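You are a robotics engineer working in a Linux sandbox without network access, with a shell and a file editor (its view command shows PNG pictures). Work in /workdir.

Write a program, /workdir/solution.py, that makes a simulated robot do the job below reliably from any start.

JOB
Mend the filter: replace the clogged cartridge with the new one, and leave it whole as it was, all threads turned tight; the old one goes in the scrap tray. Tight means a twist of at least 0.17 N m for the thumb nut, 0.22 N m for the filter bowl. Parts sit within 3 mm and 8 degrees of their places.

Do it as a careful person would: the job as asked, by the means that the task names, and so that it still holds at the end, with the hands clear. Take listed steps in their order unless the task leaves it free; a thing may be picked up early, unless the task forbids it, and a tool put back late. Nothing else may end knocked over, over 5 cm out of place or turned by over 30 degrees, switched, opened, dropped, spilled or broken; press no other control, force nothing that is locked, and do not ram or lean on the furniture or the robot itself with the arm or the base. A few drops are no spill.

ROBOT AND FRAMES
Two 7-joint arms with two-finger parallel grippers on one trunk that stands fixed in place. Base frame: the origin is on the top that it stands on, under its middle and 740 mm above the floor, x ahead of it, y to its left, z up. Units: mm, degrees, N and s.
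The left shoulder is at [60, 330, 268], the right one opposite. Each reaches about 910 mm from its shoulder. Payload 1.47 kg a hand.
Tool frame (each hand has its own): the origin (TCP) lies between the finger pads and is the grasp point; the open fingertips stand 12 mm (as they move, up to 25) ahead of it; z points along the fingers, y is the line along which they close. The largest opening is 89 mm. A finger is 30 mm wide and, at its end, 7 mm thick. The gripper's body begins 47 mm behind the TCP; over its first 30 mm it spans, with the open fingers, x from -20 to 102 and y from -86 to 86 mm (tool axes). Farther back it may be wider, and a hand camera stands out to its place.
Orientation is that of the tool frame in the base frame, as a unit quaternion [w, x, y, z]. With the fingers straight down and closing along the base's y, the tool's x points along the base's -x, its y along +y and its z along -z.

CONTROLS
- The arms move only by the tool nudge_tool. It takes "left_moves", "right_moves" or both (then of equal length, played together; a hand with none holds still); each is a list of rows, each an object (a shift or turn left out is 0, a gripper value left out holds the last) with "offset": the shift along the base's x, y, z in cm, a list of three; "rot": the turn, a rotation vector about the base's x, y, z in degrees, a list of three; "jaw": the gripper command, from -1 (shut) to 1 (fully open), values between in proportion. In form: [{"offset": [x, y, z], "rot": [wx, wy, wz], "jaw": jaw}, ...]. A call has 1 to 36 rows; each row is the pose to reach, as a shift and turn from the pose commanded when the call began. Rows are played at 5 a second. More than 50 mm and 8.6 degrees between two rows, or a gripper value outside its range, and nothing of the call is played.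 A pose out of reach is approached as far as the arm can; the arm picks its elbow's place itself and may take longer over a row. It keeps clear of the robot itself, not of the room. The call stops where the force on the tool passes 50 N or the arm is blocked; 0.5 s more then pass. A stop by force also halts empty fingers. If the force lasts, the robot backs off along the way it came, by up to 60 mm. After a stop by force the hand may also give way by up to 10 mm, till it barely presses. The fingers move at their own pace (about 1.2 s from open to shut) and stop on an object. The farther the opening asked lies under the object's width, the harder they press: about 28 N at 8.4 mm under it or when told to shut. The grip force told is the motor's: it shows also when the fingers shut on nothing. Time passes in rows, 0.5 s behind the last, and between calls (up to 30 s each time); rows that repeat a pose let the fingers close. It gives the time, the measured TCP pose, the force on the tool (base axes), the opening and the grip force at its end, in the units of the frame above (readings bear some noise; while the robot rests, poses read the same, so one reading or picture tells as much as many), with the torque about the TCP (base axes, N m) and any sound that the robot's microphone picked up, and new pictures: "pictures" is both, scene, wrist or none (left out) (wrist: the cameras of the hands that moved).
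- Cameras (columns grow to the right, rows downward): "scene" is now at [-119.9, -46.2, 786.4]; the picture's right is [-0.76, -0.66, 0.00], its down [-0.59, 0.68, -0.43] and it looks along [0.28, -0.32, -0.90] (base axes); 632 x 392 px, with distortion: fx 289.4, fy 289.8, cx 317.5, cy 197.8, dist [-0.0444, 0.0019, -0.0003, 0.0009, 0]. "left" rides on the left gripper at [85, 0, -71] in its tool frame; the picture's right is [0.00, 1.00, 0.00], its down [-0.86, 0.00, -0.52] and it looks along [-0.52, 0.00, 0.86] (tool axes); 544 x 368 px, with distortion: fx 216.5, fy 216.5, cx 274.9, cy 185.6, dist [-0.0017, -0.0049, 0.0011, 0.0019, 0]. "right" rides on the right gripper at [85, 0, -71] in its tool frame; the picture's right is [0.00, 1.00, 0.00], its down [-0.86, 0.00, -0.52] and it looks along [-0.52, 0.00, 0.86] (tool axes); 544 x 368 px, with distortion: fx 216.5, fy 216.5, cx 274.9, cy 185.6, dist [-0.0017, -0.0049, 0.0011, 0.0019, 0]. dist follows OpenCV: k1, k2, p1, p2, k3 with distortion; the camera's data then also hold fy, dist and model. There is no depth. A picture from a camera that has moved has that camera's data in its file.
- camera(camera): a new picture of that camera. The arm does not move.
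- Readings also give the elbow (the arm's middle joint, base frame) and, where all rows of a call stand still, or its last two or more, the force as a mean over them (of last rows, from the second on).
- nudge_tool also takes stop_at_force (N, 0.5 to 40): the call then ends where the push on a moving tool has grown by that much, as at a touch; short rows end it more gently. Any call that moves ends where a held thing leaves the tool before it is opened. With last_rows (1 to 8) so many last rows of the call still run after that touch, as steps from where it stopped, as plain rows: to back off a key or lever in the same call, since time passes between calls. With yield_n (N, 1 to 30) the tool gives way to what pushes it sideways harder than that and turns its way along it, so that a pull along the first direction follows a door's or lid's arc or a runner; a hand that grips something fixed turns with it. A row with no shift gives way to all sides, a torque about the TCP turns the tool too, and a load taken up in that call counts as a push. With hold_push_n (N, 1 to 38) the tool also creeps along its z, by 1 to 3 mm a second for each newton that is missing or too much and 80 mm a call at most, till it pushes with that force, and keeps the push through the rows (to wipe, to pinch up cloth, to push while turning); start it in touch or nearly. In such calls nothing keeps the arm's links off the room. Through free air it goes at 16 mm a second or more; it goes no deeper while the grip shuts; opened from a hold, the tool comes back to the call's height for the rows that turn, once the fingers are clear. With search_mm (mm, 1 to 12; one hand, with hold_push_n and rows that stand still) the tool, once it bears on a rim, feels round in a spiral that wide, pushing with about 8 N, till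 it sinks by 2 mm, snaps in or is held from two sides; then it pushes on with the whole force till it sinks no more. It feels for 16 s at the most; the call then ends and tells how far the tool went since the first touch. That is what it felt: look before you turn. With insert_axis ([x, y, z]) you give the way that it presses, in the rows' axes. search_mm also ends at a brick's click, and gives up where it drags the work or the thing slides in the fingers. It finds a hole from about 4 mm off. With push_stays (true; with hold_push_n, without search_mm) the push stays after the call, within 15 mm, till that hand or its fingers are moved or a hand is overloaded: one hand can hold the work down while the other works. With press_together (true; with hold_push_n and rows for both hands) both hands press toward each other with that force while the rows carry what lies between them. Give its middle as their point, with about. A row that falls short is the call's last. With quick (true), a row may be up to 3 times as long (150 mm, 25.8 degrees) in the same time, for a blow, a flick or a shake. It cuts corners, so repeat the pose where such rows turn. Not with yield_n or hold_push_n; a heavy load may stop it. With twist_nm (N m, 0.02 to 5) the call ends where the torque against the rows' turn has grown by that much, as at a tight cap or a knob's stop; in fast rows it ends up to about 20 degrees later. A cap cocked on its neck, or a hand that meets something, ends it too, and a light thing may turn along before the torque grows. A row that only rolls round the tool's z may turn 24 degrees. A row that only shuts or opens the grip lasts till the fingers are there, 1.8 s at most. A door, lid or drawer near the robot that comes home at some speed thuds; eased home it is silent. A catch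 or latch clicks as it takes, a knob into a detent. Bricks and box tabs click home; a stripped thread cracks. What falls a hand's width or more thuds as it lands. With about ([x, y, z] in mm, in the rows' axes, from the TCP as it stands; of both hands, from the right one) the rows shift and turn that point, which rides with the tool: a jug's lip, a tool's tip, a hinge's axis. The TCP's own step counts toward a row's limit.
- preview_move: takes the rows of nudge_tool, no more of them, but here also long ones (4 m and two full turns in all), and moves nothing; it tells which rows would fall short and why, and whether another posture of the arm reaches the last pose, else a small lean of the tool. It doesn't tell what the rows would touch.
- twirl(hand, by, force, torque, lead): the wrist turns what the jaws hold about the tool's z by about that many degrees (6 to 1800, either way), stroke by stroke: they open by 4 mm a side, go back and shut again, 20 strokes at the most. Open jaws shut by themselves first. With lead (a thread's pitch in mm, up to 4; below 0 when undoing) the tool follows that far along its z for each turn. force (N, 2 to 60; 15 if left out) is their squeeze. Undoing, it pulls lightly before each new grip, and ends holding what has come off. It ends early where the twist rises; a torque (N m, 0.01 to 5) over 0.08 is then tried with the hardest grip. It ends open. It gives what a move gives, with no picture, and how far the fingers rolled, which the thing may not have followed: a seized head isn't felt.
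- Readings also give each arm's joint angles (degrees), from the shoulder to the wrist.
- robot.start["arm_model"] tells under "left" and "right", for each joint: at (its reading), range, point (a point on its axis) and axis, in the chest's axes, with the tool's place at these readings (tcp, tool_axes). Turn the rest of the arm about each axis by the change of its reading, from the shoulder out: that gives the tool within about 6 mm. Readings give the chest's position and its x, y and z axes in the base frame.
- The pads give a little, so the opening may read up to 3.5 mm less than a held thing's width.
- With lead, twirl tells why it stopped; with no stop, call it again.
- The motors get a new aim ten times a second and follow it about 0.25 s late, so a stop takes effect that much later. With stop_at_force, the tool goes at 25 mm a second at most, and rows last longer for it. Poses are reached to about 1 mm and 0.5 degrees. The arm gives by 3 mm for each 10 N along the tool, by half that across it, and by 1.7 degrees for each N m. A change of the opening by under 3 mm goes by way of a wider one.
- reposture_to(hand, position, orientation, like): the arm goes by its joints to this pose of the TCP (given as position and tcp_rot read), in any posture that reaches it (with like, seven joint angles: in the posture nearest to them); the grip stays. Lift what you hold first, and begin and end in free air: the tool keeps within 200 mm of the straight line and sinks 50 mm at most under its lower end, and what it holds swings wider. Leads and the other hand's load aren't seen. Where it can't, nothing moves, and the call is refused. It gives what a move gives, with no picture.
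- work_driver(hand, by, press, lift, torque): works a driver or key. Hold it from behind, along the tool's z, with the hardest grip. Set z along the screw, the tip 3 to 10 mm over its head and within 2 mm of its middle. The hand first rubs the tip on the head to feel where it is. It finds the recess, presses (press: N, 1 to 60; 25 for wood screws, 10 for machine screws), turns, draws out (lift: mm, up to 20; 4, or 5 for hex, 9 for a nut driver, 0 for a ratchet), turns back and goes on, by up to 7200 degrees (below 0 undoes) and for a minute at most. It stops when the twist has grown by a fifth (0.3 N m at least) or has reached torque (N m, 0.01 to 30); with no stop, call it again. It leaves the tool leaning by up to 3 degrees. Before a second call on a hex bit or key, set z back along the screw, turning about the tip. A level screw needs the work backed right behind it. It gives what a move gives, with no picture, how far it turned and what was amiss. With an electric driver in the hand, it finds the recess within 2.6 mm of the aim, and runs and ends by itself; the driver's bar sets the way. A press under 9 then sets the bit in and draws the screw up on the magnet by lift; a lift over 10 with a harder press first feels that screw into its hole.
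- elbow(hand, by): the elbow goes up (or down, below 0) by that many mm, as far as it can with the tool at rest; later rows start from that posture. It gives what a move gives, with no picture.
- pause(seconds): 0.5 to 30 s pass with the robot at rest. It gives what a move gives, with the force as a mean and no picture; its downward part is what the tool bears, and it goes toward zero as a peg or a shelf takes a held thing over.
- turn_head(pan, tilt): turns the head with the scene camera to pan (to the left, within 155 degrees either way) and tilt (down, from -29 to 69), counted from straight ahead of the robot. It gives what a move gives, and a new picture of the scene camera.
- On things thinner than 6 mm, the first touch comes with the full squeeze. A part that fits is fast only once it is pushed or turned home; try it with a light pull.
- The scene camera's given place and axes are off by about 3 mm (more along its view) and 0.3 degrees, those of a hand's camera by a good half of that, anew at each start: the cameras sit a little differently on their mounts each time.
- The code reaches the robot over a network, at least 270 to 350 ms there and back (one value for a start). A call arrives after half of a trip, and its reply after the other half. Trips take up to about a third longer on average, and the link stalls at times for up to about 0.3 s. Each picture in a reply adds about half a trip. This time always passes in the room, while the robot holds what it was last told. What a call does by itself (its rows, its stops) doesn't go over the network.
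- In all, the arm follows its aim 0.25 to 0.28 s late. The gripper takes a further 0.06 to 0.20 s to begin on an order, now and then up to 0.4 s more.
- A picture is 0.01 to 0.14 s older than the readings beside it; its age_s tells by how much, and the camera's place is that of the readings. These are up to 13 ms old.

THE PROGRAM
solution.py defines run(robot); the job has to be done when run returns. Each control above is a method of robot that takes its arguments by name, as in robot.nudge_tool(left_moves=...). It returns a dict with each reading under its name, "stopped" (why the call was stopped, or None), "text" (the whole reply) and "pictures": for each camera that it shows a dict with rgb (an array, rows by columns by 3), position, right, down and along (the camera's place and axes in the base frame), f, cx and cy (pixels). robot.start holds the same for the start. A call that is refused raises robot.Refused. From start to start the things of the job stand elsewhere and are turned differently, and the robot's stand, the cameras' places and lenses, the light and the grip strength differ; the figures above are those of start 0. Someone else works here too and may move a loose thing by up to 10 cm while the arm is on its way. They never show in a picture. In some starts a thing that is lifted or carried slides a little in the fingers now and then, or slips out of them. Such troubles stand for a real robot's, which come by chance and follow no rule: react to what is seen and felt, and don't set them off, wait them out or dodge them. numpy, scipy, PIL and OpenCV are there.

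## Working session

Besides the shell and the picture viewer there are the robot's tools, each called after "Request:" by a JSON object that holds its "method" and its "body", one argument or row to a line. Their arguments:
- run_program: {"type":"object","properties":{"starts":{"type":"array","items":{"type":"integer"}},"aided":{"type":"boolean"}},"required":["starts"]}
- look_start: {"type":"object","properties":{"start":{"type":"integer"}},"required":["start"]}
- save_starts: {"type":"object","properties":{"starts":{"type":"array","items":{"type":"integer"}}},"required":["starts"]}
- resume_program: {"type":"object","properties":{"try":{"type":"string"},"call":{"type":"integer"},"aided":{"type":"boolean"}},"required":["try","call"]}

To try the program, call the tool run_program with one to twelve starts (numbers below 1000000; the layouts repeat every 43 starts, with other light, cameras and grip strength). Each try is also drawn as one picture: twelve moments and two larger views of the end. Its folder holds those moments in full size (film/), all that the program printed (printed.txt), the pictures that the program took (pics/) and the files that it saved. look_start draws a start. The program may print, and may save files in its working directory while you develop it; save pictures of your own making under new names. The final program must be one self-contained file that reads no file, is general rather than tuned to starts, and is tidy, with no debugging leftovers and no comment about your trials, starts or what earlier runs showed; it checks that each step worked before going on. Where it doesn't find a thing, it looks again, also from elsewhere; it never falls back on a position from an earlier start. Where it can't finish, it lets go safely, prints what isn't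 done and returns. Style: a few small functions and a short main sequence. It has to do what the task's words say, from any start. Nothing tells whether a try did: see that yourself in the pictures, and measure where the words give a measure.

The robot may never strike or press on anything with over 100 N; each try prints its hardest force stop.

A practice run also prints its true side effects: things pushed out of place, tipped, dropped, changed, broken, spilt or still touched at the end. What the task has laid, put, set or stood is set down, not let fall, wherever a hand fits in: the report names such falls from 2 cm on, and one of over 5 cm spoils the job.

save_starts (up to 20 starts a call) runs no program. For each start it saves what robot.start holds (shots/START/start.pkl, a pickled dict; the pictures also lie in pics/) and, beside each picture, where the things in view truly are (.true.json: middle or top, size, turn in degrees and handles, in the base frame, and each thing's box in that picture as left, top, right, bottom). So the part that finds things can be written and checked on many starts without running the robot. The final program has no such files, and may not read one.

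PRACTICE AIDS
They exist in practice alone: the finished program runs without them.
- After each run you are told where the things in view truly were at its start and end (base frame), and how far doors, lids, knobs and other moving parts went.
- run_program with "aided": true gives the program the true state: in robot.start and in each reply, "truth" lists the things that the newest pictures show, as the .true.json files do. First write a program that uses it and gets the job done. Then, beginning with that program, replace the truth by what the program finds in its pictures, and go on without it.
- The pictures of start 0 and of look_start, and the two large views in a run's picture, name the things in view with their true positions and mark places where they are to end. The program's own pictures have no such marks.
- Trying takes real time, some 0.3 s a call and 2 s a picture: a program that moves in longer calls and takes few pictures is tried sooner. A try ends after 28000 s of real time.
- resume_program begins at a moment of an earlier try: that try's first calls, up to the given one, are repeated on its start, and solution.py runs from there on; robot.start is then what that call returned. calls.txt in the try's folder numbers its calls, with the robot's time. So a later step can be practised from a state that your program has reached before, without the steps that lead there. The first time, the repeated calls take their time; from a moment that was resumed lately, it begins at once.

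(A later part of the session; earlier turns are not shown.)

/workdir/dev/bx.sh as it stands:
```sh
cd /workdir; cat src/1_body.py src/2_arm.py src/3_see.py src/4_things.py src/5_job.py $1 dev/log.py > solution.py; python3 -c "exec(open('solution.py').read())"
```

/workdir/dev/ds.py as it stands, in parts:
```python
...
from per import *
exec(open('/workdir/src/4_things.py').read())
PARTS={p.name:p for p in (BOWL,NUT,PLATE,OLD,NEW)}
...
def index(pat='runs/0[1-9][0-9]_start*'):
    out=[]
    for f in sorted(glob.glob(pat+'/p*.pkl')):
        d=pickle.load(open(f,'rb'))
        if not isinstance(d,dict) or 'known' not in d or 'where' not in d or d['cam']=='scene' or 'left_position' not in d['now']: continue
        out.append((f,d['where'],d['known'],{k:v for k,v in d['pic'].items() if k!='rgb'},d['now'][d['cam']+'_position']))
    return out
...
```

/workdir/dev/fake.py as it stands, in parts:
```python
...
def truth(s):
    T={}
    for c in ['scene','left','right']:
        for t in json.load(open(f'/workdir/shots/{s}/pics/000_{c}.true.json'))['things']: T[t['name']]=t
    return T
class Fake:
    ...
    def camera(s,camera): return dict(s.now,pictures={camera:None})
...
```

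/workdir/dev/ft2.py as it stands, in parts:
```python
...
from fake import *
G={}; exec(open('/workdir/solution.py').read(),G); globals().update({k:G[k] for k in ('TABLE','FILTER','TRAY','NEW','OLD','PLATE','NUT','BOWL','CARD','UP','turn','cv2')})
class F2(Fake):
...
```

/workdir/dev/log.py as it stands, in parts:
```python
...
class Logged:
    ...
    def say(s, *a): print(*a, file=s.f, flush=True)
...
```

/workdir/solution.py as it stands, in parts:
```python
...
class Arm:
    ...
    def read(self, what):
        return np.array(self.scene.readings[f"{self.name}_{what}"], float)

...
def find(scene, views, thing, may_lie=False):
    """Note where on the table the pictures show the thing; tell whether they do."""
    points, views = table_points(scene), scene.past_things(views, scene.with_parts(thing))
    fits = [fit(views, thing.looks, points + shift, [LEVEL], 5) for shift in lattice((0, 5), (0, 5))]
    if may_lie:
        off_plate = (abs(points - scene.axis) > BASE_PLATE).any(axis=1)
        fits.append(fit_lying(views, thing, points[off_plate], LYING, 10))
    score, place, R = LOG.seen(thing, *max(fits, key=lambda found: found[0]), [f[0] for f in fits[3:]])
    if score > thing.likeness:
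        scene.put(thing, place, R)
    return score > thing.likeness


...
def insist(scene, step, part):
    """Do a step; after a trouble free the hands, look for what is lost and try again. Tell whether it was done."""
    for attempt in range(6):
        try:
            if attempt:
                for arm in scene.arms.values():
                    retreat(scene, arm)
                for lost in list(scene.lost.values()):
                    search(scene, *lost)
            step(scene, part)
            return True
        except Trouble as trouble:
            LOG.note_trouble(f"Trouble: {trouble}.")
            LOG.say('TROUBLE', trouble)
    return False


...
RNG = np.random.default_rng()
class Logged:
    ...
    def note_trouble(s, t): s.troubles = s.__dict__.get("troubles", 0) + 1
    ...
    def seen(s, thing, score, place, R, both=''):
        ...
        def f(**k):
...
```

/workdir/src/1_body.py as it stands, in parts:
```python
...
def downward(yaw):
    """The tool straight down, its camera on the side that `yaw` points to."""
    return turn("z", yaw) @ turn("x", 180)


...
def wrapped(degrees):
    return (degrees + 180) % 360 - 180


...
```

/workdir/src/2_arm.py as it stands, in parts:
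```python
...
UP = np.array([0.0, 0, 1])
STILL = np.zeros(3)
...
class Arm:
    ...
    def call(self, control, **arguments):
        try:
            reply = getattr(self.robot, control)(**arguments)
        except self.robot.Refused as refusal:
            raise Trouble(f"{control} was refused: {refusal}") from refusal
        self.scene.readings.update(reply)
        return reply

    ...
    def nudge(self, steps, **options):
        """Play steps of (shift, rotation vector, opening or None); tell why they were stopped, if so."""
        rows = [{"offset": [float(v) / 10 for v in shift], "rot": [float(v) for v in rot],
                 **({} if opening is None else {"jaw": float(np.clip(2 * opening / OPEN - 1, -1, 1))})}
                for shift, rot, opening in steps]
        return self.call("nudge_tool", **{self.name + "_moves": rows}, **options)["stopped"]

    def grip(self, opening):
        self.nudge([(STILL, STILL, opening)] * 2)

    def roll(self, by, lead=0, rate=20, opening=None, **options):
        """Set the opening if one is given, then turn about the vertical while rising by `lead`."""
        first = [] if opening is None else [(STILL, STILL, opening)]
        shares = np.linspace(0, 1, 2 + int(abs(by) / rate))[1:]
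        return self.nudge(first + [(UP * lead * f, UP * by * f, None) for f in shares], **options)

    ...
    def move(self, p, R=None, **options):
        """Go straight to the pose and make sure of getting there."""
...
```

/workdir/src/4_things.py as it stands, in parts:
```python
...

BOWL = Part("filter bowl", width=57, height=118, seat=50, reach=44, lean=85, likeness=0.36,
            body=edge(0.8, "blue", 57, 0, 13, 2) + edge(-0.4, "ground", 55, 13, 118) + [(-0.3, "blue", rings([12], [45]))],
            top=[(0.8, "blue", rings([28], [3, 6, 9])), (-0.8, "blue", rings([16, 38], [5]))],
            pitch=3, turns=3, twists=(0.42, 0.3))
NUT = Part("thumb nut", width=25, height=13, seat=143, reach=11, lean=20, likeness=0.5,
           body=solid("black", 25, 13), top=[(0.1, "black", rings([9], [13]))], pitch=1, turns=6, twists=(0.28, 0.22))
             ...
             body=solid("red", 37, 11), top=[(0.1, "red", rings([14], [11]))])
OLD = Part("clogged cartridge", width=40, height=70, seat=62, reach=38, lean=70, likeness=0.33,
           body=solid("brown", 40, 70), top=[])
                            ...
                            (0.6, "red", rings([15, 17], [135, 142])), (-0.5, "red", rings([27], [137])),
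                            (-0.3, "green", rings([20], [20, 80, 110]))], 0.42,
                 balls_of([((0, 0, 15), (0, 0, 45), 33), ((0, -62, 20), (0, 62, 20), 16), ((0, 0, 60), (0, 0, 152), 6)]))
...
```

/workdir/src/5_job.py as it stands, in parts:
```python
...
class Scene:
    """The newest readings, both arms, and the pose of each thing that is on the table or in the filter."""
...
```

```bash
cd /workdir; python3 - <<'E'
import re
s=open('src/4_things.py').read()
s=s.replace('lean=85, likeness=0.36','lean=85, likeness=0.27').replace('[20, 80, 110]))], 0.42','[20, 80, 110]))], 0.33').replace('lean=70, likeness=0.33','lean=70, likeness=0.3')
open('src/4_things.py','w').write(s)
E
cat > dev/final.py <<'E'
import re
s=''.join(open(f'/workdir/src/{n}.py').read() for n in ('1_body','2_arm','3_see','4_things','5_job'))
s=s.replace('''LOG.seen(thing, *max(fits, key=lambda found: found[0]), [f[0] for f in fits[3:]])''','max(fits, key=lambda found: found[0])')
s=s.replace('LOG.note_trouble(','print(')
s=''.join(l for l in s.splitlines(True) if 'LOG.' not in l)
open('/workdir/solution.py','w').write(s)
exec(s)
print(len(s.splitlines()),'lines')
E
python3 dev/final.py; grep -n "tighten\|turned_up" runs/023_start1/log.txt | cut -c1-260 | sed -n 1,200p | grep -n "twist" | tail -32
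```

```text
1129 lines
5:429:374 t897 r roll<turned_up_to<tighten<put_on [149.9 180.4 175.3] yaw-75 tilt1 F [-1.9  4.2 -0.1] Tz 0.01 w 24.4 27.9 q   {'twist_nm': 0.09}   [10.0, -170.0]
10:434:379 t908 r roll<turned_up_to<tighten<put_on [149.9 180.1 174.6] yaw-75 tilt0 F [3.7 1.7 0.9] Tz 0.04 w 24.3 28.0 q   {'twist_nm': 0.09}   [10.0, -170.0]
15:439:384 t918 r roll<turned_up_to<tighten<put_on [150.  180.6 174.9] yaw-75 tilt0 F [ 0.4  8.  -0.1] Tz 0.03 w 24.3 27.9 q   {'twist_nm': 0.09}   [10.0, -170.0]
20:444:389 t929 r roll<turned_up_to<tighten<put_on [150.  180.4 173.4] yaw-75 tilt0 F [-2.8  4.3 -0.5] Tz 0.02 w 24.1 28.2 q   {'twist_nm': 0.09}   [20.0, -170.0]
25:449:394 t939 r roll<turned_up_to<tighten<put_on [150.2 179.9 172.6] yaw-75 tilt0 F [-3.3 -5.3  1.3] Tz 0.02 w 24.0 28.0 q   {'twist_nm': 0.09}   [20.0, -170.0]
30:454:399 t950 r roll<turned_up_to<tighten<put_on [150.1 180.  174. ] yaw-74 tilt0 F [-1.   0.6  0.5] Tz 0.02 w 23.9 27.8 q   {'twist_nm': 0.09}   [20.0, -170.0]
35:459:404 t960 r roll<turned_up_to<tighten<put_on [149.8 179.9 172.8] yaw-75 tilt0 F [ 3.1 -0.4 -0.9] Tz 0.04 w 24.0 27.9 q   {'twist_nm': 0.09}   [20.0, -170.0]
40:464:409 t970 r roll<turned_up_to<tighten<put_on [150.  180.2 171.4] yaw-76 tilt0 F [ 1.1  3.3 -1. ] Tz -0.04 w 24.2 28.3 q   {'twist_nm': 0.09}   [10.0, -170.0]
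45:469:414 t980 r roll<turned_up_to<tighten<put_on [149.9 180.7 172. ] yaw-75 tilt0 F [-1.2  0.9 -0.3] Tz -0.05 w 23.9 27.6 q   {'twist_nm': 0.09}   [20.0, -170.0]
50:474:419 t990 r roll<turned_up_to<tighten<put_on [150.  179.3 170.7] yaw-76 tilt0 F [-0.6 -3.6  0.5] Tz -0.01 w 24.0 27.7 q   {'twist_nm': 0.09}   [20.0, -170.0]
55:479:424 t1001 r roll<turned_up_to<tighten<put_on [150.  180.6 170.3] yaw-75 tilt0 F [ 0.   6.2 -0.1] Tz 0.02 w 23.8 28.1 q   {'twist_nm': 0.09}   [20.0, -170.0]
60:484:429 t1011 r roll<turned_up_to<tighten<put_on [150.2 179.5 170.2] yaw-75 tilt0 F [-3.4 -1.   0.8] Tz -0.01 w 24.5 27.6 q   {'twist_nm': 0.09}   [20.0, -170.0]
65:489:434 t1021 r roll<turned_up_to<tighten<put_on [150.1 179.8 169.3] yaw-75 tilt0 F [0.  0.3 0.5] Tz -0.01 w 24.4 28.2 q   {'twist_nm': 0.09}   [20.0, -170.0]
70:494:439 t1030 r roll<turned_up_to<tighten<put_on [150.7 180.2 170.5] yaw21 tilt0 F [-0.8 -0.2  1.1] Tz -0.12 w 24.1 27.9 q   {'twist_nm': 0.09} STOP 5 (right hand): the torque grew by the amount asked; the com  [110.0, -80.0]
75:499:444 t1042 r roll<turned_up_to<<genexpr><tighten [150.3 180.3 170.5] yaw60 tilt0 F [-1.5  0.8  0.6] Tz 0.0 w 24.8 28.3 q   {'twist_nm': 0.28} STOP 9 (right hand): the torque grew by the amount asked; the com  [150.0, -40.0]
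82:552:489 t1148 r roll<turned_up_to<tighten<put_on [149.8 180.5 152. ] yaw-75 tilt0 F [-1.   3.8  0.6] Tz -0.03 w 55.9 27.6 q   {'twist_nm': 0.09}   [10.0, -180.0]
87:557:494 t1160 r roll<turned_up_to<tighten<put_on [149.8 180.6 150.9] yaw-75 tilt0 F [-3.6  1.   3.6] Tz 0.04 w 56.9 27.6 q   {'twist_nm': 0.09}   [10.0, -180.0]
92:562:499 t1171 r roll<turned_up_to<tighten<put_on [149.9 180.4 148.5] yaw-75 tilt0 F [-1.   2.5 -0.2] Tz 0.06 w 57.0 27.1 q   {'twist_nm': 0.09}   [10.0, -180.0]
97:567:504 t1182 r roll<turned_up_to<tighten<put_on [150.1 179.5 147.9] yaw-75 tilt0 F [-2.8  0.1 -0.1] Tz 0.01 w 56.2 27.1 q   {'twist_nm': 0.09}   [10.0, -360.0]
102:572:509 t1192 r roll<turned_up_to<tighten<put_on [150.  179.5 147.7] yaw-75 tilt0 F [-3.7 -0.8  1. ] Tz 0.05 w 56.6 27.4 q   {'twist_nm': 0.09}   [10.0, -360.0]
107:577:514 t1203 r roll<turned_up_to<tighten<put_on [150.3 179.5 146.6] yaw-75 tilt0 F [-2.1 -4.3 -0.1] Tz 0.1 w 57.0 27.6 q   {'twist_nm': 0.09}   [10.0, -360.0]
112:582:519 t1212 r roll<turned_up_to<tighten<put_on [150.1 179.9 145.9] yaw65 tilt0 F [1.3 0.  0.8] Tz -0.2 w 56.0 27.4 q   {'twist_nm': 0.09} STOP 2 (right hand): the torque grew by the amount asked; the com  [160.0, -230.0]
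117:587:524 t1224 r roll<turned_up_to<<genexpr><tighten [149.9 179.8 146.7] yaw55 tilt0 F [-1.2  1.8  1.1] Tz -0.17 w 56.8 27.5 q   {'twist_nm': 0.42} STOP 13 (right hand): the torque grew by the amount asked; the co  [150.0, -240.0]
```

```bash
cd /workdir; sed -n 1,3p runs/023_start1/calls.txt | cut -c1-300; grep -n "^44[0-9] \|^45[0-9] " runs/023_start1/log.txt | cut -c1-260; ls runs/023_start1 | grep -v pkl; cat dev/x2.py | head -40
```

```text
1 1.2 s nudge_tool
2 3.3 s reposture_to
3 5.3 s reposture_to
495:440 t1032 r grip<turned_up_to<<genexpr><tighten [150.7 180.2 170.5] yaw21 tilt0 F [0.  0.1 0.1] Tz 0.0 w 39.2 0.0 q      [110.0, -80.0]
496:441 t1034 r roll<to_axis<turned_up_to<<genexpr> [150.1 180.5 170.6] yaw75 tilt0 F [0.1 0.3 0. ] Tz 0.01 w 39.2 0.0 q      [170.0, -20.0]
497:442 t1035 r slide<move<to_axis<turned_up_to [150.6 180.3 170.6] yaw75 tilt0 F [-0.3  0.   0. ] Tz 0.02 w 39.2 0.0 q      [170.0, -20.0]
498:443 t1037 r grip<shut_on<turned_up_to<<genexpr> [150.3 180.4 170.6] yaw75 tilt0 F [-0.4  0.1  0. ] Tz 0.04 w 24.8 28.2 q      [170.0, -20.0]
499:444 t1042 r roll<turned_up_to<<genexpr><tighten [150.3 180.3 170.5] yaw60 tilt0 F [-1.5  0.8  0.6] Tz 0.0 w 24.8 28.3 q   {'twist_nm': 0.28} STOP 9 (right hand): the torque grew by the amount asked; the com  [150.0, -40.0]
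500:445 camera right peek<tighten<put_on<insist seal (151,179,137 y67 t0) thumb(150,180,149 y81 t0)
501:446 t1044 r grip<tighten<put_on<insist [150.3 180.3 170.5] yaw60 tilt0 F [-0.2  0.   0.2] Tz -0.01 w 39.0 0.0 q      [150.0, -40.0]
502:447 t1045 r roll<to_axis<check_seat<put_on [150.4 180.9 171.3] yaw-0 tilt0 F [0.7 0.4 0.2] Tz -0.01 w 39.0 0.0 q      [90.0, -100.0]
503:448 t1048 r slide<move<to_axis<check_seat [149.5 179.7 209.7] yaw0 tilt0 F [ 0.4  0.9 -0.5] Tz 0.02 w 39.0 0.1 q   {'stop_at_force': 8}   [90.0, -100.0]
504:449 t1050 r grip<check_seat<put_on<insist [149.6 179.7 209.6] yaw0 tilt0 F [ 0.1 -0.1 -0. ] Tz 0.03 w 11.6 0.1 q      [90.0, -100.0]
505:450 t1055 r slide<check_seat<put_on<insist [151.3 179.8 181.3] yaw0 tilt0 F [ 0.5 -0.7  0.6] Tz 0.01 w 11.6 0.1 q   {'stop_at_force': 3} STOP 22 (right hand): the force on the tool changed by as much as  [90.0, -100.0]
507:451 t1057 r slide<move<to_axis<check_seat [151.5 179.1 209.4] yaw0 tilt0 F [ 0.4  0.2 -0.3] Tz 0.02 w 11.6 0.1 q      [90.0, -100.0]
508:452 camera right peek<put_on<insist 
510:453 t1062 r grip<pick<fetch<put_on [151.8 178.5 209.2] yaw0 tilt0 F [ 0.   0.1 -0.1] Tz 0.01 w 76.7 0.1 q      [90.0, -100.0]
511:454 t1063 r repose<follow<travel<hover [151.5 178.2 259.6] yaw0 tilt0 F [-0.7 -0.2 -0.3] Tz 0.0 w 76.7 0.1 q [47, 9, 35, 102, -6, 70, 84] qerr1    
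512:455 t1065 r repose<follow<travel<hover [198.1 144.  232.2] yaw-0 tilt2 F [ 0.6 -0.6 -0.3] Tz -0.01 w 76.7 0.1 q [18, 11, 59, 108, -10, 68, 81] qerr1    
513:456 t1067 r repose<follow<travel<hover [237.  107.8 223.5] yaw-0 tilt3 F [-0.7  0.  -0.1] Tz -0.02 w 76.7 0.1 q [-10, 15, 82, 114, -14, 67, 79] qerr1    
514:457 t1068 r repose<follow<travel<hover [271.5  69.3 230. ] yaw-0 tilt0 F [ 0.4 -0.1  0.3] Tz 0.06 w 76.7 0.1 q [-37, 16, 105, 120, -16, 65, 75] qerr0    
515:458 camera right view<look_at<pick<fetch 
517:459 t1070 r slide<move<pick<fetch [269.9  67.1 230.3] yaw-0 tilt0 F [-0.4  0.3  0. ] Tz 0.02 w 76.7 0.1 q      [110.0, -290.0]
calls.txt
film
film.png
log.txt
pics
printed.txt
solution.py


RNG = np.random.default_rng()
def drop(scene, arm):
    part = arm.held
    plan, spot = free_spot(scene, arm, part, 0, scene.worker)
    arm.hover(plan)
    d = turn('z', RNG.uniform(0, 360))[:, 0] * (RNG.uniform(25, 45) if part.height > 20 else RNG.uniform(10, 35))
    arm.slide(plan.p + UP * RISE - d * 2.5)
    arm.nudge([(d * k, STILL, part.width + 14) for k in (1, 2, 3, 4)])
    arm.held, arm.load = None, NO_BALLS
    scene.view(arm)
    arm.slide(arm.position * [1, 1, 0] + UP * 300)
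    scene.view(arm)
    overviews(scene, 360)
    t = LOG.truth.get(part.name); LOG.say('DROPPED', part.name, spot, d, t)
    c = np.array(t['centre'], float)
    scene.obstacles[part.name] = np.array([[*c, part.height / 2 + 10]])
    for yaw in RNG.uniform(0, 360, 2):
        plan = arm.plan([(c * [1, 1, 0] + UP * (part.width / 2 + RISE), downward(yaw + a)) for a in (0, 30, -30)])
        if plan.clear > 5:
            arm.hover(plan); scene.view(arm)
    LOG.say('LATER', LOG.truth.get(part.name))


def run(robot):
    scene = Scene(robot)
    survey(scene)
    for part in (BOWL, NUT, PLATE, OLD):
        take_off(scene, part)
        drop(scene, scene.worker)
    fetch(scene, scene.worker, NEW)
    drop(scene, scene.worker)
```

```bash
cd /workdir; cat > dev/x3.py <<'E'


def run(robot):
    scene = Scene(robot)
    arm = min(scene.arms.values(), key=lambda a: a.position[2])
    arm.grip(0)
    name = 'thumb nut' if arm.opening < 35 else 'filter bowl'
    def note(tag):
        T, y = arm.read('torque')[2], arm.yaw
        LOG.camera(camera=arm.name)
        print(tag, 'hand %.1f' % y, 'Tz %.2f' % T, 'part', LOG.truth.get(name, {}).get('yaw'), end=' | ')
    note('0')
    for i in range(SIGNN):
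        arm.nudge([(STILL, UP * SIGN * f, None) for f in (.5, 1, 1, 1)])
        note(i + 1)
        if abs(arm.read('torque')[2]) > 0.75: break
SIGN, SIGNN = 1.5, 16
E
sh dev/bx.sh dev/x3.py; grep -n "^52[3-7] " runs/023_start1/log.txt | cut -c1-200
```

```text
586:523 t1218 r grip<shut_on<turned_up_to<<genexpr> [149.9 179.6 146.9] yaw75 tilt0 F [0.1 0.3 0.4] Tz 0.02 w 56.8 26.9 q      [170.0, -220.0]
587:524 t1224 r roll<turned_up_to<<genexpr><tighten [149.9 179.8 146.7] yaw55 tilt0 F [-1.2  1.8  1.1] Tz -0.17 w 56.8 27.5 q   {'twist_nm': 0.42} STOP 13 (right hand): the torque grew by the amount a
588:525 camera right peek<tighten<put_on<insist filte(150,180,109 y-125 t0)
589:526 t1226 r grip<tighten<put_on<insist [149.8 179.8 146.7] yaw56 tilt0 F [-0.1  0.1 -0. ] Tz 0.0 w 70.7 0.0 q      [150.0, -240.0]
590:527 t1227 r roll<to_axis<check_seat<put_on [150.1 180.3 146.5] yaw-0 tilt0 F [0.  0.1 0.4] Tz -0.03 w 70.7 0.1 q      [90.0, -290.0]
```

Request:
{"method": "resume_program", "body": {
  "try": "runs/023_start1",
  "call": 446,
  "aided": true
}}

```text
start 1: the program ran to its end; ended at 1070 s after 34 calls; force stops 0; side effects: wf nut is still touched; picture: runs/024_start1/film.png
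truly, at the start (base frame, mm): new cartridge middle [235.0, 207.0, 35.0], turned 140.0 degrees; seal plate middle [150.0, 180.0, 137.0], turned 90.0 degrees; thumb nut middle [150.0, 180.0, 149.0], turned 90.0 degrees; filter bowl middle [150.0, 180.0, 109.0], turned 90.0 degrees; clogged cartridge middle [150.0, 180.0, 97.0], turned 90.0 degrees; scrap tray top [150.0, -150.0, 4.0], turned 90.0 degrees
truly, at the end (base frame, mm): new cartridge middle [150.0, 180.0, 97.0], turned 135.0 degrees; seal plate middle [151.0, 179.0, 137.0], turned 66.0 degrees; thumb nut middle [150.0, 180.0, 149.0], turned 86.0 degrees; filter bowl middle [271.0, 70.0, 59.0], turned -154.0 degrees; clogged cartridge middle [166.0, -118.0, 39.0], turned 70.0 degrees; scrap tray middle [150.0, -150.0, 20.0], turned 90.0 degrees; leaflet middle [-147.0, 431.0, 133.0], turned 77.0 degrees
0 hand 47.8 Tz 0.10 part 69.0 | 1 hand 49.5 Tz -0.09 part 69.0 | 2 hand 50.6 Tz -0.07 part 69.0 | 3 hand 52.1 Tz -0.20 part 69.0 | 4 hand 53.5 Tz -0.19 part 69.0 | 5 hand 55.1 Tz -0.14 part 70.0 | 6 hand 56.5 Tz -0.09 part 72.0 | 7 hand 58.2 Tz -0.10 part 73.0 | 8 hand 59.7 Tz -0.06 part 74.0 | 9 hand 61.1 Tz -0.13 part 76.0 | 10 hand 62.7 Tz 0.02 part 77.0 | 11 hand 64.3 Tz -0.01 part 79.0 | 12 hand 65.8 Tz -0.18 part 80.0 | 13 hand 67.4 Tz -0.16 part 82.0 | 14 hand 68.7 Tz -0.06 part 83.0 | 15 hand 70.3 Tz -0.07 part 85.0 | 16 hand 72.0 Tz -0.04 part 86.0 |
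```

```bash
cd /workdir; head -8 runs/024_start1/log.txt | cut -c1-220; sed -n 443,448p runs/023_start1/calls.txt; head -3 runs/024_start1/calls.txt;  sed -n 443,449p runs/024_start1/calls.txt
cat > dev/x3.py <<'E'


def run(robot):
    scene = Scene(robot)
    arm = min(scene.arms.values(), key=lambda a: a.position[2])
    print('start yaw %.1f' % arm.yaw)
    arm.grip(0)
    name = 'thumb nut' if arm.opening < 35 else 'filter bowl'
    def note(tag):
        Ts = []
        for _ in range(6):
            r = arm.call('pause', seconds=0.5); Ts.append(arm.read('torque')[2])
        if tag == '0': LOG.say(r['text'])
        LOG.camera(camera=arm.name)
        print('h%.1f' % arm.yaw, 'T%.2f' % np.mean(Ts), 'p', LOG.truth.get(name, {}).get('yaw'), end=' | ')
        return np.mean(Ts)
    note('0')
    for i in range(SIGNN):
        arm.nudge([(STILL, UP * SIGN * f, None) for f in (.5, 1, 1, 1)])
        if abs(note(i + 1)) > 0.6: break
SIGN, SIGNN = -1.5, 20
E
sh dev/bx.sh dev/x3.py
```

```text
1 t1032 r grip [150.7 180.6 170.4] yaw48 tilt0 F [-0.1 -0.1  0.3] Tz 0.1 w 24.7 27.4 q      [140.0, -50.0]
2 camera right note new c(150,180,97 y135 t0) seal (151,179,137 y66 t0) thumb(150,180,149 y69 t0) filte(271,70,59 y-154 t0) clogg(166,-118,39 y70 t0) scrap(150,-150,20 y90 t0) leafl(-147,431,133 y77 t0)
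3 t1034 r  [150.7 180.6 170.3] yaw50 tilt0 F [0.4 0.1 0.2] Tz -0.09 w 24.3 28.3 q      [140.0, -50.0]
4 camera right note 
5 t1037 r  [150.5 180.5 170.3] yaw51 tilt0 F [ 2.1 -1.6  0.3] Tz -0.07 w 24.3 28.1 q      [140.0, -50.0]
6 camera right note 
7 t1039 r  [150.4 180.4 170.3] yaw52 tilt0 F [ 0.8 -0.8  0.5] Tz -0.2 w 24.3 27.8 q      [140.0, -40.0]
8 camera right note 
443 1036.6 s nudge_tool
444 1041.7 s nudge_tool
445 1042.1 s camera
446 1044.0 s nudge_tool
447 1045.4 s nudge_tool
448 1048.1 s nudge_tool
1 1.2 s nudge_tool
2 3.3 s reposture_to
3 5.3 s reposture_to
443 1022.7 s nudge_tool
444 1028.0 s nudge_tool
445 1028.4 s camera
446 1030.2 s nudge_tool
447 1032.2 s nudge_tool
448 1032.5 s camera
449 1034.5 s nudge_tool
```

Request:
{"method": "resume_program", "body": {
  "try": "runs/023_start1",
  "call": 446,
  "aided": true
}}

```text
start 1: the program ran to its end; ended at 1254 s after 168 calls; force stops 0; side effects: wf nut is still touched; picture: runs/025_start1/film.png
truly, at the start (base frame, mm): new cartridge middle [235.0, 207.0, 35.0], turned 140.0 degrees; seal plate middle [150.0, 180.0, 137.0], turned 90.0 degrees; thumb nut middle [150.0, 180.0, 149.0], turned 90.0 degrees; filter bowl middle [150.0, 180.0, 109.0], turned 90.0 degrees; clogged cartridge middle [150.0, 180.0, 97.0], turned 90.0 degrees; scrap tray top [150.0, -150.0, 4.0], turned 90.0 degrees
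truly, at the end (base frame, mm): new cartridge middle [150.0, 180.0, 97.0], turned 135.0 degrees; seal plate middle [151.0, 179.0, 137.0], turned 66.0 degrees; thumb nut middle [150.0, 180.0, 149.0], turned 61.0 degrees; filter bowl middle [271.0, 70.0, 59.0], turned -154.0 degrees; clogged cartridge middle [166.0, -118.0, 39.0], turned 70.0 degrees; scrap tray top [150.0, -150.0, 4.0], turned 90.0 degrees; scrap tray middle [150.0, -150.0, 20.0], turned 90.0 degrees; leaflet middle [-147.0, 431.0, 133.0], turned 77.0 degrees
start yaw 47.8
h47.9 T0.12 p 68.0 | h46.5 T0.09 p 67.0 | h45.0 T0.10 p 65.0 | h43.5 T0.11 p 64.0 | h42.1 T0.11 p 63.0 | h40.7 T0.07 p 62.0 | h39.2 T0.13 p 62.0 | h37.4 T0.06 p 61.0 | h36.1 T0.05 p 61.0 | h34.4 T0.08 p 61.0 | h32.9 T0.06 p 61.0 | h31.4 T0.02 p 60.0 | h30.1 T-0.02 p 60.0 | h28.3 T-0.01 p 60.0 | h26.9 T-0.01 p 60.0 | h25.4 T0.02 p 60.0 | h23.9 T-0.03 p 60.0 | h22.3 T-0.06 p 60.0 | h21.0 T-0.04 p 61.0 | h19.2 T-0.06 p 61.0 | h17.9 T-0.05 p 61.0 |
```

```bash
cd /workdir; grep -n -A22 "mean\|^pause" runs/025_start1/log.txt | head -0; sed -n 1,12p runs/025_start1/log.txt | cut -c1-400 | tail -6; awk '/ w /{for(i=1;i<=NF;i++) if($i=="w") printf "%s ", $(i+1)}' runs/025_start1/log.txt | tr ' ' '\n' | awk 'NR%7==1' | tr '\n' ' '
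cat > dev/x3.py <<'E'


def run(robot):
    scene = Scene(robot)
    arm = min(scene.arms.values(), key=lambda a: a.position[2])
    part = NUT if arm.opening < 45 else BOWL
    def yaw():
        LOG.camera(camera=arm.name)
        return LOG.truth[part.name]['yaw']
    def stroke(twist, by, rate):
        arm.grip(part.width + 14)
        arm.roll(wrapped(75 - arm.yaw)); arm.move(AX + UP * (part.seat + part.hold), downward(75))
        arm.grip(0); T0 = arm.read('torque')[2]; a = yaw()
        s = arm.roll(-by, 0, rate, twist_nm=twist)
        T, h, w = arm.read('torque')[2], arm.yaw, arm.opening
        print(twist, 'T0 %.2f T %.2f hand %.0f w %.1f' % (T0, T, 75 - h, w), 'part', a, yaw(), 'STOP' if s else 'free')
        return s
    for i in range(8):
        if stroke(0.08, 66, 2): break
    for twist in TW[part]:
        stroke(twist, 34, 1)
AX = np.array([150., 180, 0])
TW = {NUT: (0.1, 0.14, 0.17, 0.2, 0.24, 0.28, 0.28, 0.32, 0.36, 0.42, 0.5), BOWL: (0.14, 0.18, 0.22, 0.26, 0.3, 0.36, 0.42, 0.42, 0.5, 0.6)}
E
sh dev/bx.sh dev/x3.py
```

```text
7 t1040 r note [150.7 180.6 170.3] yaw48 tilt0 F [ 0.1 -0.2  0.6] Tz 0.07 w 24.5 28.0 q   {'seconds': 0.5}   
t: 1040.4
left_position: [311.2, 764.9, 940.2]
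left_tcp_rot: [0.768, -0.23, 0.399, 0.444]
left_contact_force: [0.0, 0.3, -0.1]
left_mean force: [0.05, 0.11, -0.2]
24.7 24.5 24.5 24.5 24.7 24.7 24.7 24.7 24.7 24.7 24.7 24.7 24.7 24.7 24.7 24.7 24.7 24.7 24.7 24.5 24.5 
```

Request:
{"method": "resume_program", "body": {
  "try": "runs/023_start1",
  "call": 434,
  "aided": true
}}

```text
start 1: the program ran to its end; ended at 1162 s after 84 calls; force stops 0; side effects: wf nut is still touched; picture: runs/026_start1/film.png
truly, at the start (base frame, mm): new cartridge middle [235.0, 207.0, 35.0], turned 140.0 degrees; seal plate middle [150.0, 180.0, 137.0], turned 90.0 degrees; thumb nut middle [150.0, 180.0, 149.0], turned 90.0 degrees; filter bowl middle [150.0, 180.0, 109.0], turned 90.0 degrees; clogged cartridge middle [150.0, 180.0, 97.0], turned 90.0 degrees; scrap tray top [150.0, -150.0, 4.0], turned 90.0 degrees
truly, at the end (base frame, mm): new cartridge middle [150.0, 180.0, 97.0], turned 135.0 degrees; seal plate middle [151.0, 179.0, 137.0], turned 65.0 degrees; thumb nut middle [150.0, 180.0, 149.0], turned 57.0 degrees; filter bowl middle [271.0, 70.0, 59.0], turned -154.0 degrees; clogged cartridge middle [166.0, -118.0, 39.0], turned 70.0 degrees; scrap tray top [150.0, -150.0, 4.0], turned 90.0 degrees; scrap tray middle [150.0, -150.0, 20.0], turned 90.0 degrees; leaflet middle [-147.0, 431.0, 133.0], turned 77.0 degrees
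0.08 T0 0.00 T -0.02 hand 56 w 24.3 part 149.0 93.0 STOP
0.1 T0 -0.07 T -0.04 hand 5 w 24.4 part 93.0 88.0 STOP
0.14 T0 0.02 T 0.00 hand 9 w 23.9 part 88.0 81.0 STOP
0.17 T0 0.02 T 0.00 hand 3 w 24.5 part 81.0 78.0 STOP
0.2 T0 -0.02 T -0.20 hand 5 w 24.9 part 78.0 74.0 STOP
0.24 T0 0.04 T -0.10 hand 4 w 24.9 part 74.0 71.0 STOP
0.28 T0 0.01 T -0.12 hand 24 w 24.0 part 71.0 66.0 STOP
0.28 T0 0.08 T -0.11 hand 30 w 24.6 part 66.0 62.0 STOP
0.32 T0 0.15 T 0.04 hand 1 w 24.5 part 62.0 62.0 STOP
0.36 T0 -0.07 T 0.38 hand 33 w 24.5 part 62.0 59.0 free
0.42 T0 0.06 T -0.08 hand 5 w 24.7 part 59.0 58.0 STOP
0.5 T0 -0.22 T 0.25 hand 33 w 24.1 part 58.0 57.0 free
```

```bash
cd /workdir; for d in runs/023_start*; do echo -n "$d: "; for n in thumb filte; do grep -o "$n([^)]*)" $d/log.txt | sed -n '1p;$p' | tr '\n' ' '; done; grep "genexpr><tighten" $d/log.txt | grep "roll<turned" | sed 's/.*\(yaw[-0-9]*\).*Tz \([-0-9.]*\).*twist_nm.: \([0-9.]*\)} \(STOP [0-9]*\)\?.*/\3:\4/' | tr '\n' ' '; echo; done
```

```text
runs/023_start0: thumb(0,-170,149 y90 t0) thumb(0,-170,149 y99 t0) filte(0,-170,109 y90 t0) filte(0,-170,109 y-111 t0) 0.28:STOP 17 0.42:STOP 13 
runs/023_start1: thumb(150,180,149 y90 t0) thumb(150,180,149 y81 t0) filte(150,180,109 y90 t0) filte(150,180,109 y-125 t0) 0.28:STOP 9 0.42:STOP 13 
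runs/023_start12: thumb(150,-220,149 y90 t0) thumb(150,-220,149 y8 t0) filte(150,-220,109 y90 t0) filte(150,-220,109 y147 t0) 0.28:STOP 12 0.42:STOP 12 
runs/023_start14: thumb(150,220,149 y-90 t0) thumb(150,220,149 y143 t0) filte(150,220,109 y-90 t0) filte(150,220,109 y-154 t0) 0.28:STOP 10 0.42:STOP 13 
runs/023_start15: thumb(150,-180,149 y-90 t0) thumb(150,-180,149 y-17 t0) filte(150,-180,109 y-90 t0) filte(150,-180,109 y89 t0) 0.28:STOP 11 0.42:STOP 13 
runs/023_start19: thumb(150,-180,149 y-90 t0) thumb(150,-180,149 y-15 t0) filte(150,-180,109 y-90 t0) filte(150,-180,109 y67 t0) 0.28:STOP 10 0.42:STOP 12 
runs/023_start20: thumb(150,-180,149 y-90 t0) thumb(150,-180,149 y-19 t0) filte(150,-180,109 y-90 t0) filte(150,-180,109 y145 t0) 0.28:STOP 11 0.42:STOP 12 
runs/023_start24: thumb(200,-220,149 y90 t0) thumb(200,-220,149 y-31 t0) filte(200,-220,109 y90 t0) filte(200,-220,109 y-128 t0) 0.28:STOP 11 0.42:STOP 13 
runs/023_start3: thumb(100,170,149 y-90 t0) thumb(100,170,149 y-129 t0) filte(100,170,109 y-90 t0) filte(100,170,109 y51 t0) 0.28:STOP 13 0.42:STOP 12 
runs/023_start6: thumb(0,-170,149 y90 t0) thumb(0,-170,149 y65 t0) filte(0,-170,109 y90 t0) filte(0,-170,109 y55 t0) 0.28:STOP 10 0.42:STOP 12 
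runs/023_start8: thumb(150,180,149 y90 t0) thumb(150,180,149 y10 t0) filte(150,180,109 y90 t0) filte(150,180,109 y-146 t0) 0.28:STOP 14 0.42:STOP 13 
runs/023_start9: thumb(0,-170,149 y90 t0) thumb(0,-170,149 y87 t0) filte(0,-170,109 y90 t0) filte(0,-170,109 y70 t0) 0.28:STOP 11 0.42:STOP 13 
```

Request:
{"method": "resume_program", "body": {
  "try": "runs/023_start1",
  "call": 509,
  "aided": true
}}

```text
start 1: the program ran to its end; ended at 1322 s after 91 calls; force stops 0; side effects: wf bowl is still touched; picture: runs/027_start1/film.png
truly, at the start (base frame, mm): new cartridge middle [235.0, 207.0, 35.0], turned 140.0 degrees; seal plate middle [150.0, 180.0, 137.0], turned 90.0 degrees; thumb nut middle [150.0, 180.0, 149.0], turned 90.0 degrees; filter bowl middle [150.0, 180.0, 109.0], turned 90.0 degrees; clogged cartridge middle [150.0, 180.0, 97.0], turned 90.0 degrees; scrap tray top [150.0, -150.0, 4.0], turned 90.0 degrees
truly, at the end (base frame, mm): new cartridge middle [150.0, 180.0, 97.0], turned 135.0 degrees; seal plate middle [151.0, 179.0, 137.0], turned 66.0 degrees; thumb nut middle [150.0, 180.0, 149.0], turned 69.0 degrees; filter bowl middle [150.0, 180.0, 109.0], turned -125.0 degrees; clogged cartridge middle [166.0, -118.0, 39.0], turned 70.0 degrees; scrap tray top [150.0, -150.0, 4.0], turned 90.0 degrees; scrap tray middle [150.0, -150.0, 20.0], turned 90.0 degrees; leaflet middle [-147.0, 431.0, 133.0], turned 77.0 degrees
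0.08 T0 0.00 T 0.05 hand 67 w 56.6 part 56.0 -10.0 free
0.08 T0 -0.03 T 0.04 hand 66 w 56.9 part -11.0 -76.0 free
0.08 T0 0.00 T -0.13 hand 23 w 56.5 part -76.0 -99.0 STOP
0.14 T0 0.00 T 0.00 hand 4 w 56.9 part -99.0 -103.0 STOP
0.18 T0 0.04 T -0.11 hand 4 w 56.7 part -103.0 -108.0 STOP
0.22 T0 -0.03 T -0.21 hand 1 w 56.8 part -107.0 -109.0 STOP
0.26 T0 0.02 T -0.14 hand 2 w 56.6 part -109.0 -111.0 STOP
0.3 T0 0.02 T -0.07 hand 2 w 56.7 part -111.0 -113.0 STOP
0.36 T0 0.01 T -0.34 hand 5 w 56.4 part -113.0 -118.0 STOP
0.42 T0 0.03 T -0.05 hand 8 w 56.0 part -118.0 -125.0 STOP
0.42 T0 -0.02 T -0.04 hand 0 w 56.8 part -125.0 -125.0 STOP
0.5 T0 -0.04 T -0.16 hand 1 w 57.0 part -125.0 -125.0 STOP
0.6 T0 -0.03 T -0.15 hand 1 w 56.7 part -125.0 -125.0 STOP
```

```bash
cd /workdir; python3 - <<'E'
s=open('dev/x3.py').read()
s=s[:s.index("    for i in range(8):")]+'''    for i in range(8):
        if stroke(0.09, 150, 18): break
    def twirl(by, torque):
        arm.grip(part.width + 14)
        arm.roll(wrapped(0 - arm.yaw)); arm.move(AX + UP * (part.seat + part.hold), downward(0))
        a, t = yaw(), scene.readings['t']
        r = arm.call('twirl', hand=arm.name, by=by, torque=torque, force=30, lead=part.pitch)
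        print('twirl', by, torque, 'part', a, yaw(), 'hand %.0f' % arm.yaw, 't %.0f' % (r['t'] - t), r['stopped'], {k: v for k, v in r.items() if not k.startswith(('left', 'right', 'chest', 'head', 'stop')) and k not in ('t', 'text', 'truth', 'pictures')})
        LOG.say(r['text'])
    twirl(90, 0.3); twirl(90, 0.3)
    for twist in (0.45, 0.45, 0.45, 3): stroke(twist, 60, 2)
AX = np.array([150., 180, 0])
'''
open('dev/x4.py','w').write(s)
E
sh dev/bx.sh dev/x4.py
```

```text
(no output)
```

Request:
{"method": "resume_program", "body": {
  "try": "runs/023_start1",
  "call": 434,
  "aided": true
}}

```text
start 1: the program ran to its end; ended at 1114 s after 47 calls; force stops 0; side effects: wf nut is still touched; picture: runs/028_start1/film.png
truly, at the start (base frame, mm): new cartridge middle [235.0, 207.0, 35.0], turned 140.0 degrees; seal plate middle [150.0, 180.0, 137.0], turned 90.0 degrees; thumb nut middle [150.0, 180.0, 149.0], turned 90.0 degrees; filter bowl middle [150.0, 180.0, 109.0], turned 90.0 degrees; clogged cartridge middle [150.0, 180.0, 97.0], turned 90.0 degrees; scrap tray top [150.0, -150.0, 4.0], turned 90.0 degrees
truly, at the end (base frame, mm): new cartridge middle [150.0, 180.0, 97.0], turned 135.0 degrees; seal plate middle [151.0, 179.0, 137.0], turned 66.0 degrees; thumb nut middle [150.0, 180.0, 149.0], turned 55.0 degrees; filter bowl middle [271.0, 70.0, 59.0], turned -154.0 degrees; clogged cartridge middle [166.0, -118.0, 39.0], turned 70.0 degrees; scrap tray top [150.0, -150.0, 4.0], turned 90.0 degrees; scrap tray middle [150.0, -150.0, 20.0], turned 90.0 degrees; leaflet middle [-147.0, 431.0, 133.0], turned 77.0 degrees
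0.09 T0 0.03 T -0.12 hand 64 w 23.7 part 149.0 85.0 STOP
twirl 90 0.3 part 85.0 60.0 hand -45 t 16 the twist at the wrist rose to the torque asked for {'fingers rolled': 39.0, 'strokes': 2}
twirl 90 0.3 part 60.0 59.0 hand -17 t 14 the twist at the wrist rose to the torque asked for {'fingers rolled': 1.0, 'strokes': 2}
0.45 T0 -0.01 T 0.22 hand 60 w 24.4 part 59.0 58.0 free
0.45 T0 0.02 T -0.14 hand 8 w 24.5 part 58.0 57.0 STOP
0.45 T0 -0.01 T -0.11 hand 38 w 24.1 part 57.0 56.0 STOP
3 T0 -0.12 T 0.12 hand 60 w 24.3 part 56.0 55.0 free
```

```bash
cd /workdir; for d in runs/023_start*; do echo -n "$d "; grep "grip<shut_on<turned" $d/log.txt | head -1 | sed 's/.* w \([0-9.]*\) \([0-9.]*\).*/\2/'; done | tr '\n' ' '; echo; grep -l twirl runs/*/solution.py | head; grep -A45 "^[0-9]* t[0-9]* r twirl" runs/028_start1/log.txt | grep -v "^left\|^chest\|^head" | head -24 | cut -c1-300
python3 - <<'E'
s=open('dev/x4.py').read()
s=s[:s.index("    twirl(90, 0.3); ")].replace("        LOG.say(r['text'])\n","")+'''    def back(by):
        arm.grip(part.width + 14); arm.roll(wrapped(-30 - arm.yaw)); arm.move(AX + UP * (part.seat + part.hold), downward(-30))
        arm.grip(0); arm.roll(by, 0, 6)
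    for by, torque in (((30, .3), (30, .3), (45, .3), (45, .3), (60, .25), (60, .25), (60, .35), (60, .35)) if part is NUT else ((30, .4), (45, .4), (60, .4), (60, .3))):
        twirl(by, torque); twirl(by, torque)
        back(RNG.uniform(30, 45))
    stroke(3, 40, 2); stroke(3, 40, 2)
AX = np.array([150., 180, 0])
'''
open('dev/x4.py','w').write(s)
E
sh dev/bx.sh dev/x4.py
```

```text
runs/023_start0 28.0 runs/023_start1 27.9 runs/023_start12 27.9 runs/023_start14 28.0 runs/023_start15 27.3 runs/023_start19 27.9 runs/023_start20 27.9 runs/023_start24 27.9 runs/023_start3 28.2 runs/023_start6 28.0 runs/023_start8 28.0 runs/023_start9 28.1 
runs/005_start0/solution.py
runs/006_start0/solution.py
runs/007_start0/solution.py
runs/008_start0/solution.py
runs/009_start0/solution.py
runs/028_start1/solution.py
12 t1037 r twirl [149.6 180.5 169.7] yaw-45 tilt0 F [0.1 0.  0.1] Tz 0.01 w 37.5 0.0 q [59, 14, 23, 111, -6, 57, 130]  {'by': 90, 'torque': 0.3, 'force': 30, 'lead': 1} the twist at the wrist rose to the torque asked for {'fingers rolled': 39.0, 'strokes': 2} 
13 camera right yaw<twirl thumb(150,180,149 y60 t0)
t: 1037.1
right_position: [149.6, 180.5, 169.7]
right_tcp_rot: [0.0, 0.923, -0.385, 0.001]
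right_contact_force: [0.1, 0.0, 0.4]
right_mean force: [0.12, 0.03, 0.13]
right_torque: [-0.01, 0.01, 0.01]
right_gripper_width: 37.5
right_grip_force: 0.0
right_joint angles: [58.9, 13.5, 22.8, 111.1, -6.3, 56.6, 129.8]
right_elbow: [101.2, -224.8, 540.6]
fingers rolled: 39.0
strokes: 2
stopped: the twist at the wrist rose to the torque asked for
14 t1039 r grip<twirl [149.5 180.2 169.8] yaw-45 tilt0 F [ 0.2  0.  -0.2] Tz 0.01 w 41.6 0.0 q      [50.0, -140.0]
15 t1040 r roll<twirl [149.1 181.2 169.5] yaw0 tilt0 F [-1.1  0.2 -1. ] Tz -0.01 w 38.5 0.1 q      [90.0, -100.0]
16 t1042 r slide<move<twirl [149.8 180.3 170.2] yaw-0 tilt0 F [ 0.9 -0.2  0.7] Tz 0.0 w 38.5 0.1 q      [90.0, -100.0]
17 camera right yaw<twirl 
18 t1056 r twirl [150.4 179.9 170.4] yaw-17 tilt0 F [ 0.1 -0.1 -0.1] Tz 0.0 w 37.7 0.2 q [56, 14, 26, 111, -7, 56, 102]  {'by': 90, 'torque': 0.3, 'force': 30, 'lead': 1} the twist at the wrist rose to the torque asked for {'fingers rolled': 1.0, 'strokes': 2} 
19 camera right yaw<twirl thumb(150,180,149 y59 t0)
t: 1056.3
right_position: [150.4, 179.9, 170.4]
right_tcp_rot: [-0.001, 0.988, -0.152, -0.003]
```

Request:
{"method": "resume_program", "body": {
  "try": "runs/023_start1",
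  "call": 434,
  "aided": true
}}

```text
start 1: the program ran to its end; ended at 1419 s after 158 calls; force stops 0; side effects: wf nut is still touched; picture: runs/029_start1/film.png
truly, at the start (base frame, mm): new cartridge middle [235.0, 207.0, 35.0], turned 140.0 degrees; seal plate middle [150.0, 180.0, 137.0], turned 90.0 degrees; thumb nut middle [150.0, 180.0, 149.0], turned 90.0 degrees; filter bowl middle [150.0, 180.0, 109.0], turned 90.0 degrees; clogged cartridge middle [150.0, 180.0, 97.0], turned 90.0 degrees; scrap tray top [150.0, -150.0, 4.0], turned 90.0 degrees
truly, at the end (base frame, mm): new cartridge middle [150.0, 180.0, 97.0], turned 135.0 degrees; seal plate middle [151.0, 179.0, 137.0], turned 66.0 degrees; thumb nut middle [150.0, 180.0, 149.0], turned 59.0 degrees; filter bowl middle [271.0, 70.0, 59.0], turned -154.0 degrees; clogged cartridge middle [166.0, -118.0, 39.0], turned 70.0 degrees; scrap tray top [150.0, -150.0, 4.0], turned 90.0 degrees; scrap tray middle [150.0, -150.0, 20.0], turned 90.0 degrees; leaflet middle [-147.0, 431.0, 133.0], turned 77.0 degrees
0.09 T0 0.00 T -0.10 hand 64 w 23.7 part 149.0 85.0 STOP
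twirl 30 0.3 part 85.0 63.0 hand -37 t 16 None {'fingers rolled': 30.0, 'strokes': 2}
twirl 30 0.3 part 63.0 62.0 hand -13 t 13 the twist at the wrist rose to the torque asked for {'fingers rolled': 1.0, 'strokes': 2}
twirl 30 0.3 part 76.0 63.0 hand -12 t 13 the twist at the wrist rose to the torque asked for {'fingers rolled': 1.0, 'strokes': 2}
twirl 30 0.3 part 63.0 62.0 hand -13 t 14 the twist at the wrist rose to the torque asked for {'fingers rolled': 1.0, 'strokes': 2}
twirl 45 0.3 part 80.0 60.0 hand -16 t 14 the twist at the wrist rose to the torque asked for {'fingers rolled': 10.0, 'strokes': 2}
twirl 45 0.3 part 60.0 59.0 hand -16 t 14 the twist at the wrist rose to the torque asked for {'fingers rolled': 15.0, 'strokes': 2}
twirl 45 0.3 part 86.0 61.0 hand -44 t 16 the twist at the wrist rose to the torque asked for {'fingers rolled': 33.0, 'strokes': 2}
twirl 45 0.3 part 61.0 60.0 hand -16 t 14 the twist at the wrist rose to the torque asked for {'fingers rolled': 1.0, 'strokes': 2}
twirl 60 0.25 part 74.0 69.0 hand -6 t 13 the twist at the wrist rose to the torque asked for {'fingers rolled': 1.0, 'strokes': 2}
twirl 60 0.25 part 69.0 66.0 hand -9 t 14 the twist at the wrist rose to the torque asked for {'fingers rolled': 1.0, 'strokes': 2}
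twirl 60 0.25 part 107.0 67.0 hand -38 t 15 the twist at the wrist rose to the torque asked for {'fingers rolled': 21.0, 'strokes': 2}
twirl 60 0.25 part 67.0 65.0 hand -10 t 14 the twist at the wrist rose to the torque asked for {'fingers rolled': 2.0, 'strokes': 2}
twirl 60 0.35 part 108.0 59.0 hand -16 t 15 the twist at the wrist rose to the torque asked for {'fingers rolled': 31.0, 'strokes': 2}
twirl 60 0.35 part 59.0 59.0 hand -20 t 14 the twist at the wrist rose to the torque asked for {'fingers rolled': 17.0, 'strokes': 2}
twirl 60 0.35 part 86.0 62.0 hand -13 t 18 the twist at the wrist rose to the torque asked for {'fingers rolled': 51.0, 'strokes': 2}
twirl 60 0.35 part 62.0 59.0 hand -17 t 14 the twist at the wrist rose to the torque asked for {'fingers rolled': 1.0, 'strokes': 2}
3 T0 0.00 T 0.28 hand 39 w 24.9 part 79.0 60.0 free
3 T0 -0.04 T 0.34 hand 40 w 24.5 part 60.0 59.0 free
```

Request:
{"method": "resume_program", "body": {
  "try": "runs/023_start1",
  "call": 509,
  "aided": true
}}

```text
start 1: the program ran to its end; ended at 1411 s after 97 calls; force stops 0; side effects: wf bowl is still touched; picture: runs/030_start1/film.png
truly, at the start (base frame, mm): new cartridge middle [235.0, 207.0, 35.0], turned 140.0 degrees; seal plate middle [150.0, 180.0, 137.0], turned 90.0 degrees; thumb nut middle [150.0, 180.0, 149.0], turned 90.0 degrees; filter bowl middle [150.0, 180.0, 109.0], turned 90.0 degrees; clogged cartridge middle [150.0, 180.0, 97.0], turned 90.0 degrees; scrap tray top [150.0, -150.0, 4.0], turned 90.0 degrees
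truly, at the end (base frame, mm): new cartridge middle [150.0, 180.0, 97.0], turned 135.0 degrees; seal plate middle [151.0, 179.0, 137.0], turned 66.0 degrees; thumb nut middle [150.0, 180.0, 149.0], turned 69.0 degrees; filter bowl middle [150.0, 180.0, 109.0], turned -125.0 degrees; clogged cartridge middle [166.0, -118.0, 39.0], turned 70.0 degrees; scrap tray top [150.0, -150.0, 4.0], turned 90.0 degrees; scrap tray middle [150.0, -150.0, 20.0], turned 90.0 degrees; leaflet middle [-147.0, 431.0, 133.0], turned 77.0 degrees
0.09 T0 0.01 T -0.02 hand 150 w 56.9 part 56.0 -94.0 free
0.09 T0 0.00 T -0.16 hand 12 w 55.9 part -94.0 -106.0 STOP
twirl 30 0.4 part -106.0 -123.0 hand -18 t 14 the twist at the wrist rose to the torque asked for {'fingers rolled': 1.0, 'strokes': 2}
twirl 30 0.4 part -123.0 -124.0 hand -6 t 13 the twist at the wrist rose to the torque asked for {'fingers rolled': 1.0, 'strokes': 2}
twirl 45 0.4 part -83.0 -124.0 hand -15 t 15 the twist at the wrist rose to the torque asked for {'fingers rolled': 28.0, 'strokes': 2}
twirl 45 0.4 part -124.0 -124.0 hand -2 t 13 the twist at the wrist rose to the torque asked for {'fingers rolled': 1.0, 'strokes': 2}
twirl 60 0.4 part -90.0 -123.0 hand -35 t 15 the twist at the wrist rose to the torque asked for {'fingers rolled': 21.0, 'strokes': 2}
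twirl 60 0.4 part -123.0 -125.0 hand -8 t 14 the twist at the wrist rose to the torque asked for {'fingers rolled': 1.0, 'strokes': 2}
twirl 60 0.3 part -86.0 -118.0 hand -30 t 14 the twist at the wrist rose to the torque asked for {'fingers rolled': 21.0, 'strokes': 2}
twirl 60 0.3 part -118.0 -122.0 hand -3 t 13 the twist at the wrist rose to the torque asked for {'fingers rolled': 1.0, 'strokes': 2}
3 T0 -0.04 T 0.36 hand 40 w 56.7 part -77.0 -116.0 free
3 T0 -0.02 T 0.82 hand 39 w 56.8 part -117.0 -125.0 free
```

```bash
cd /workdir; python3 - <<'E'
s=open('dev/x4.py').read()
s=s[:s.index("    for by, torque in")]+'''    twirl(40, 0.9); twirl(40, 0.9); twirl(40, 0.5); twirl(40, 0.24)
    back(100); back(60); twirl(40, .3); twirl(40, .3)
AX = np.array([150., 180, 0])
'''
open('dev/x5.py','w').write(s)
E
sh dev/bx.sh dev/x5.py; grep -n twirl runs/009_start0/solution.py | cut -c1-200
```

```text
173:    t=time.time();g.call('twirl',hand=h,**k);g.show(h,'twirl%s'%k,time.time()-t)
```

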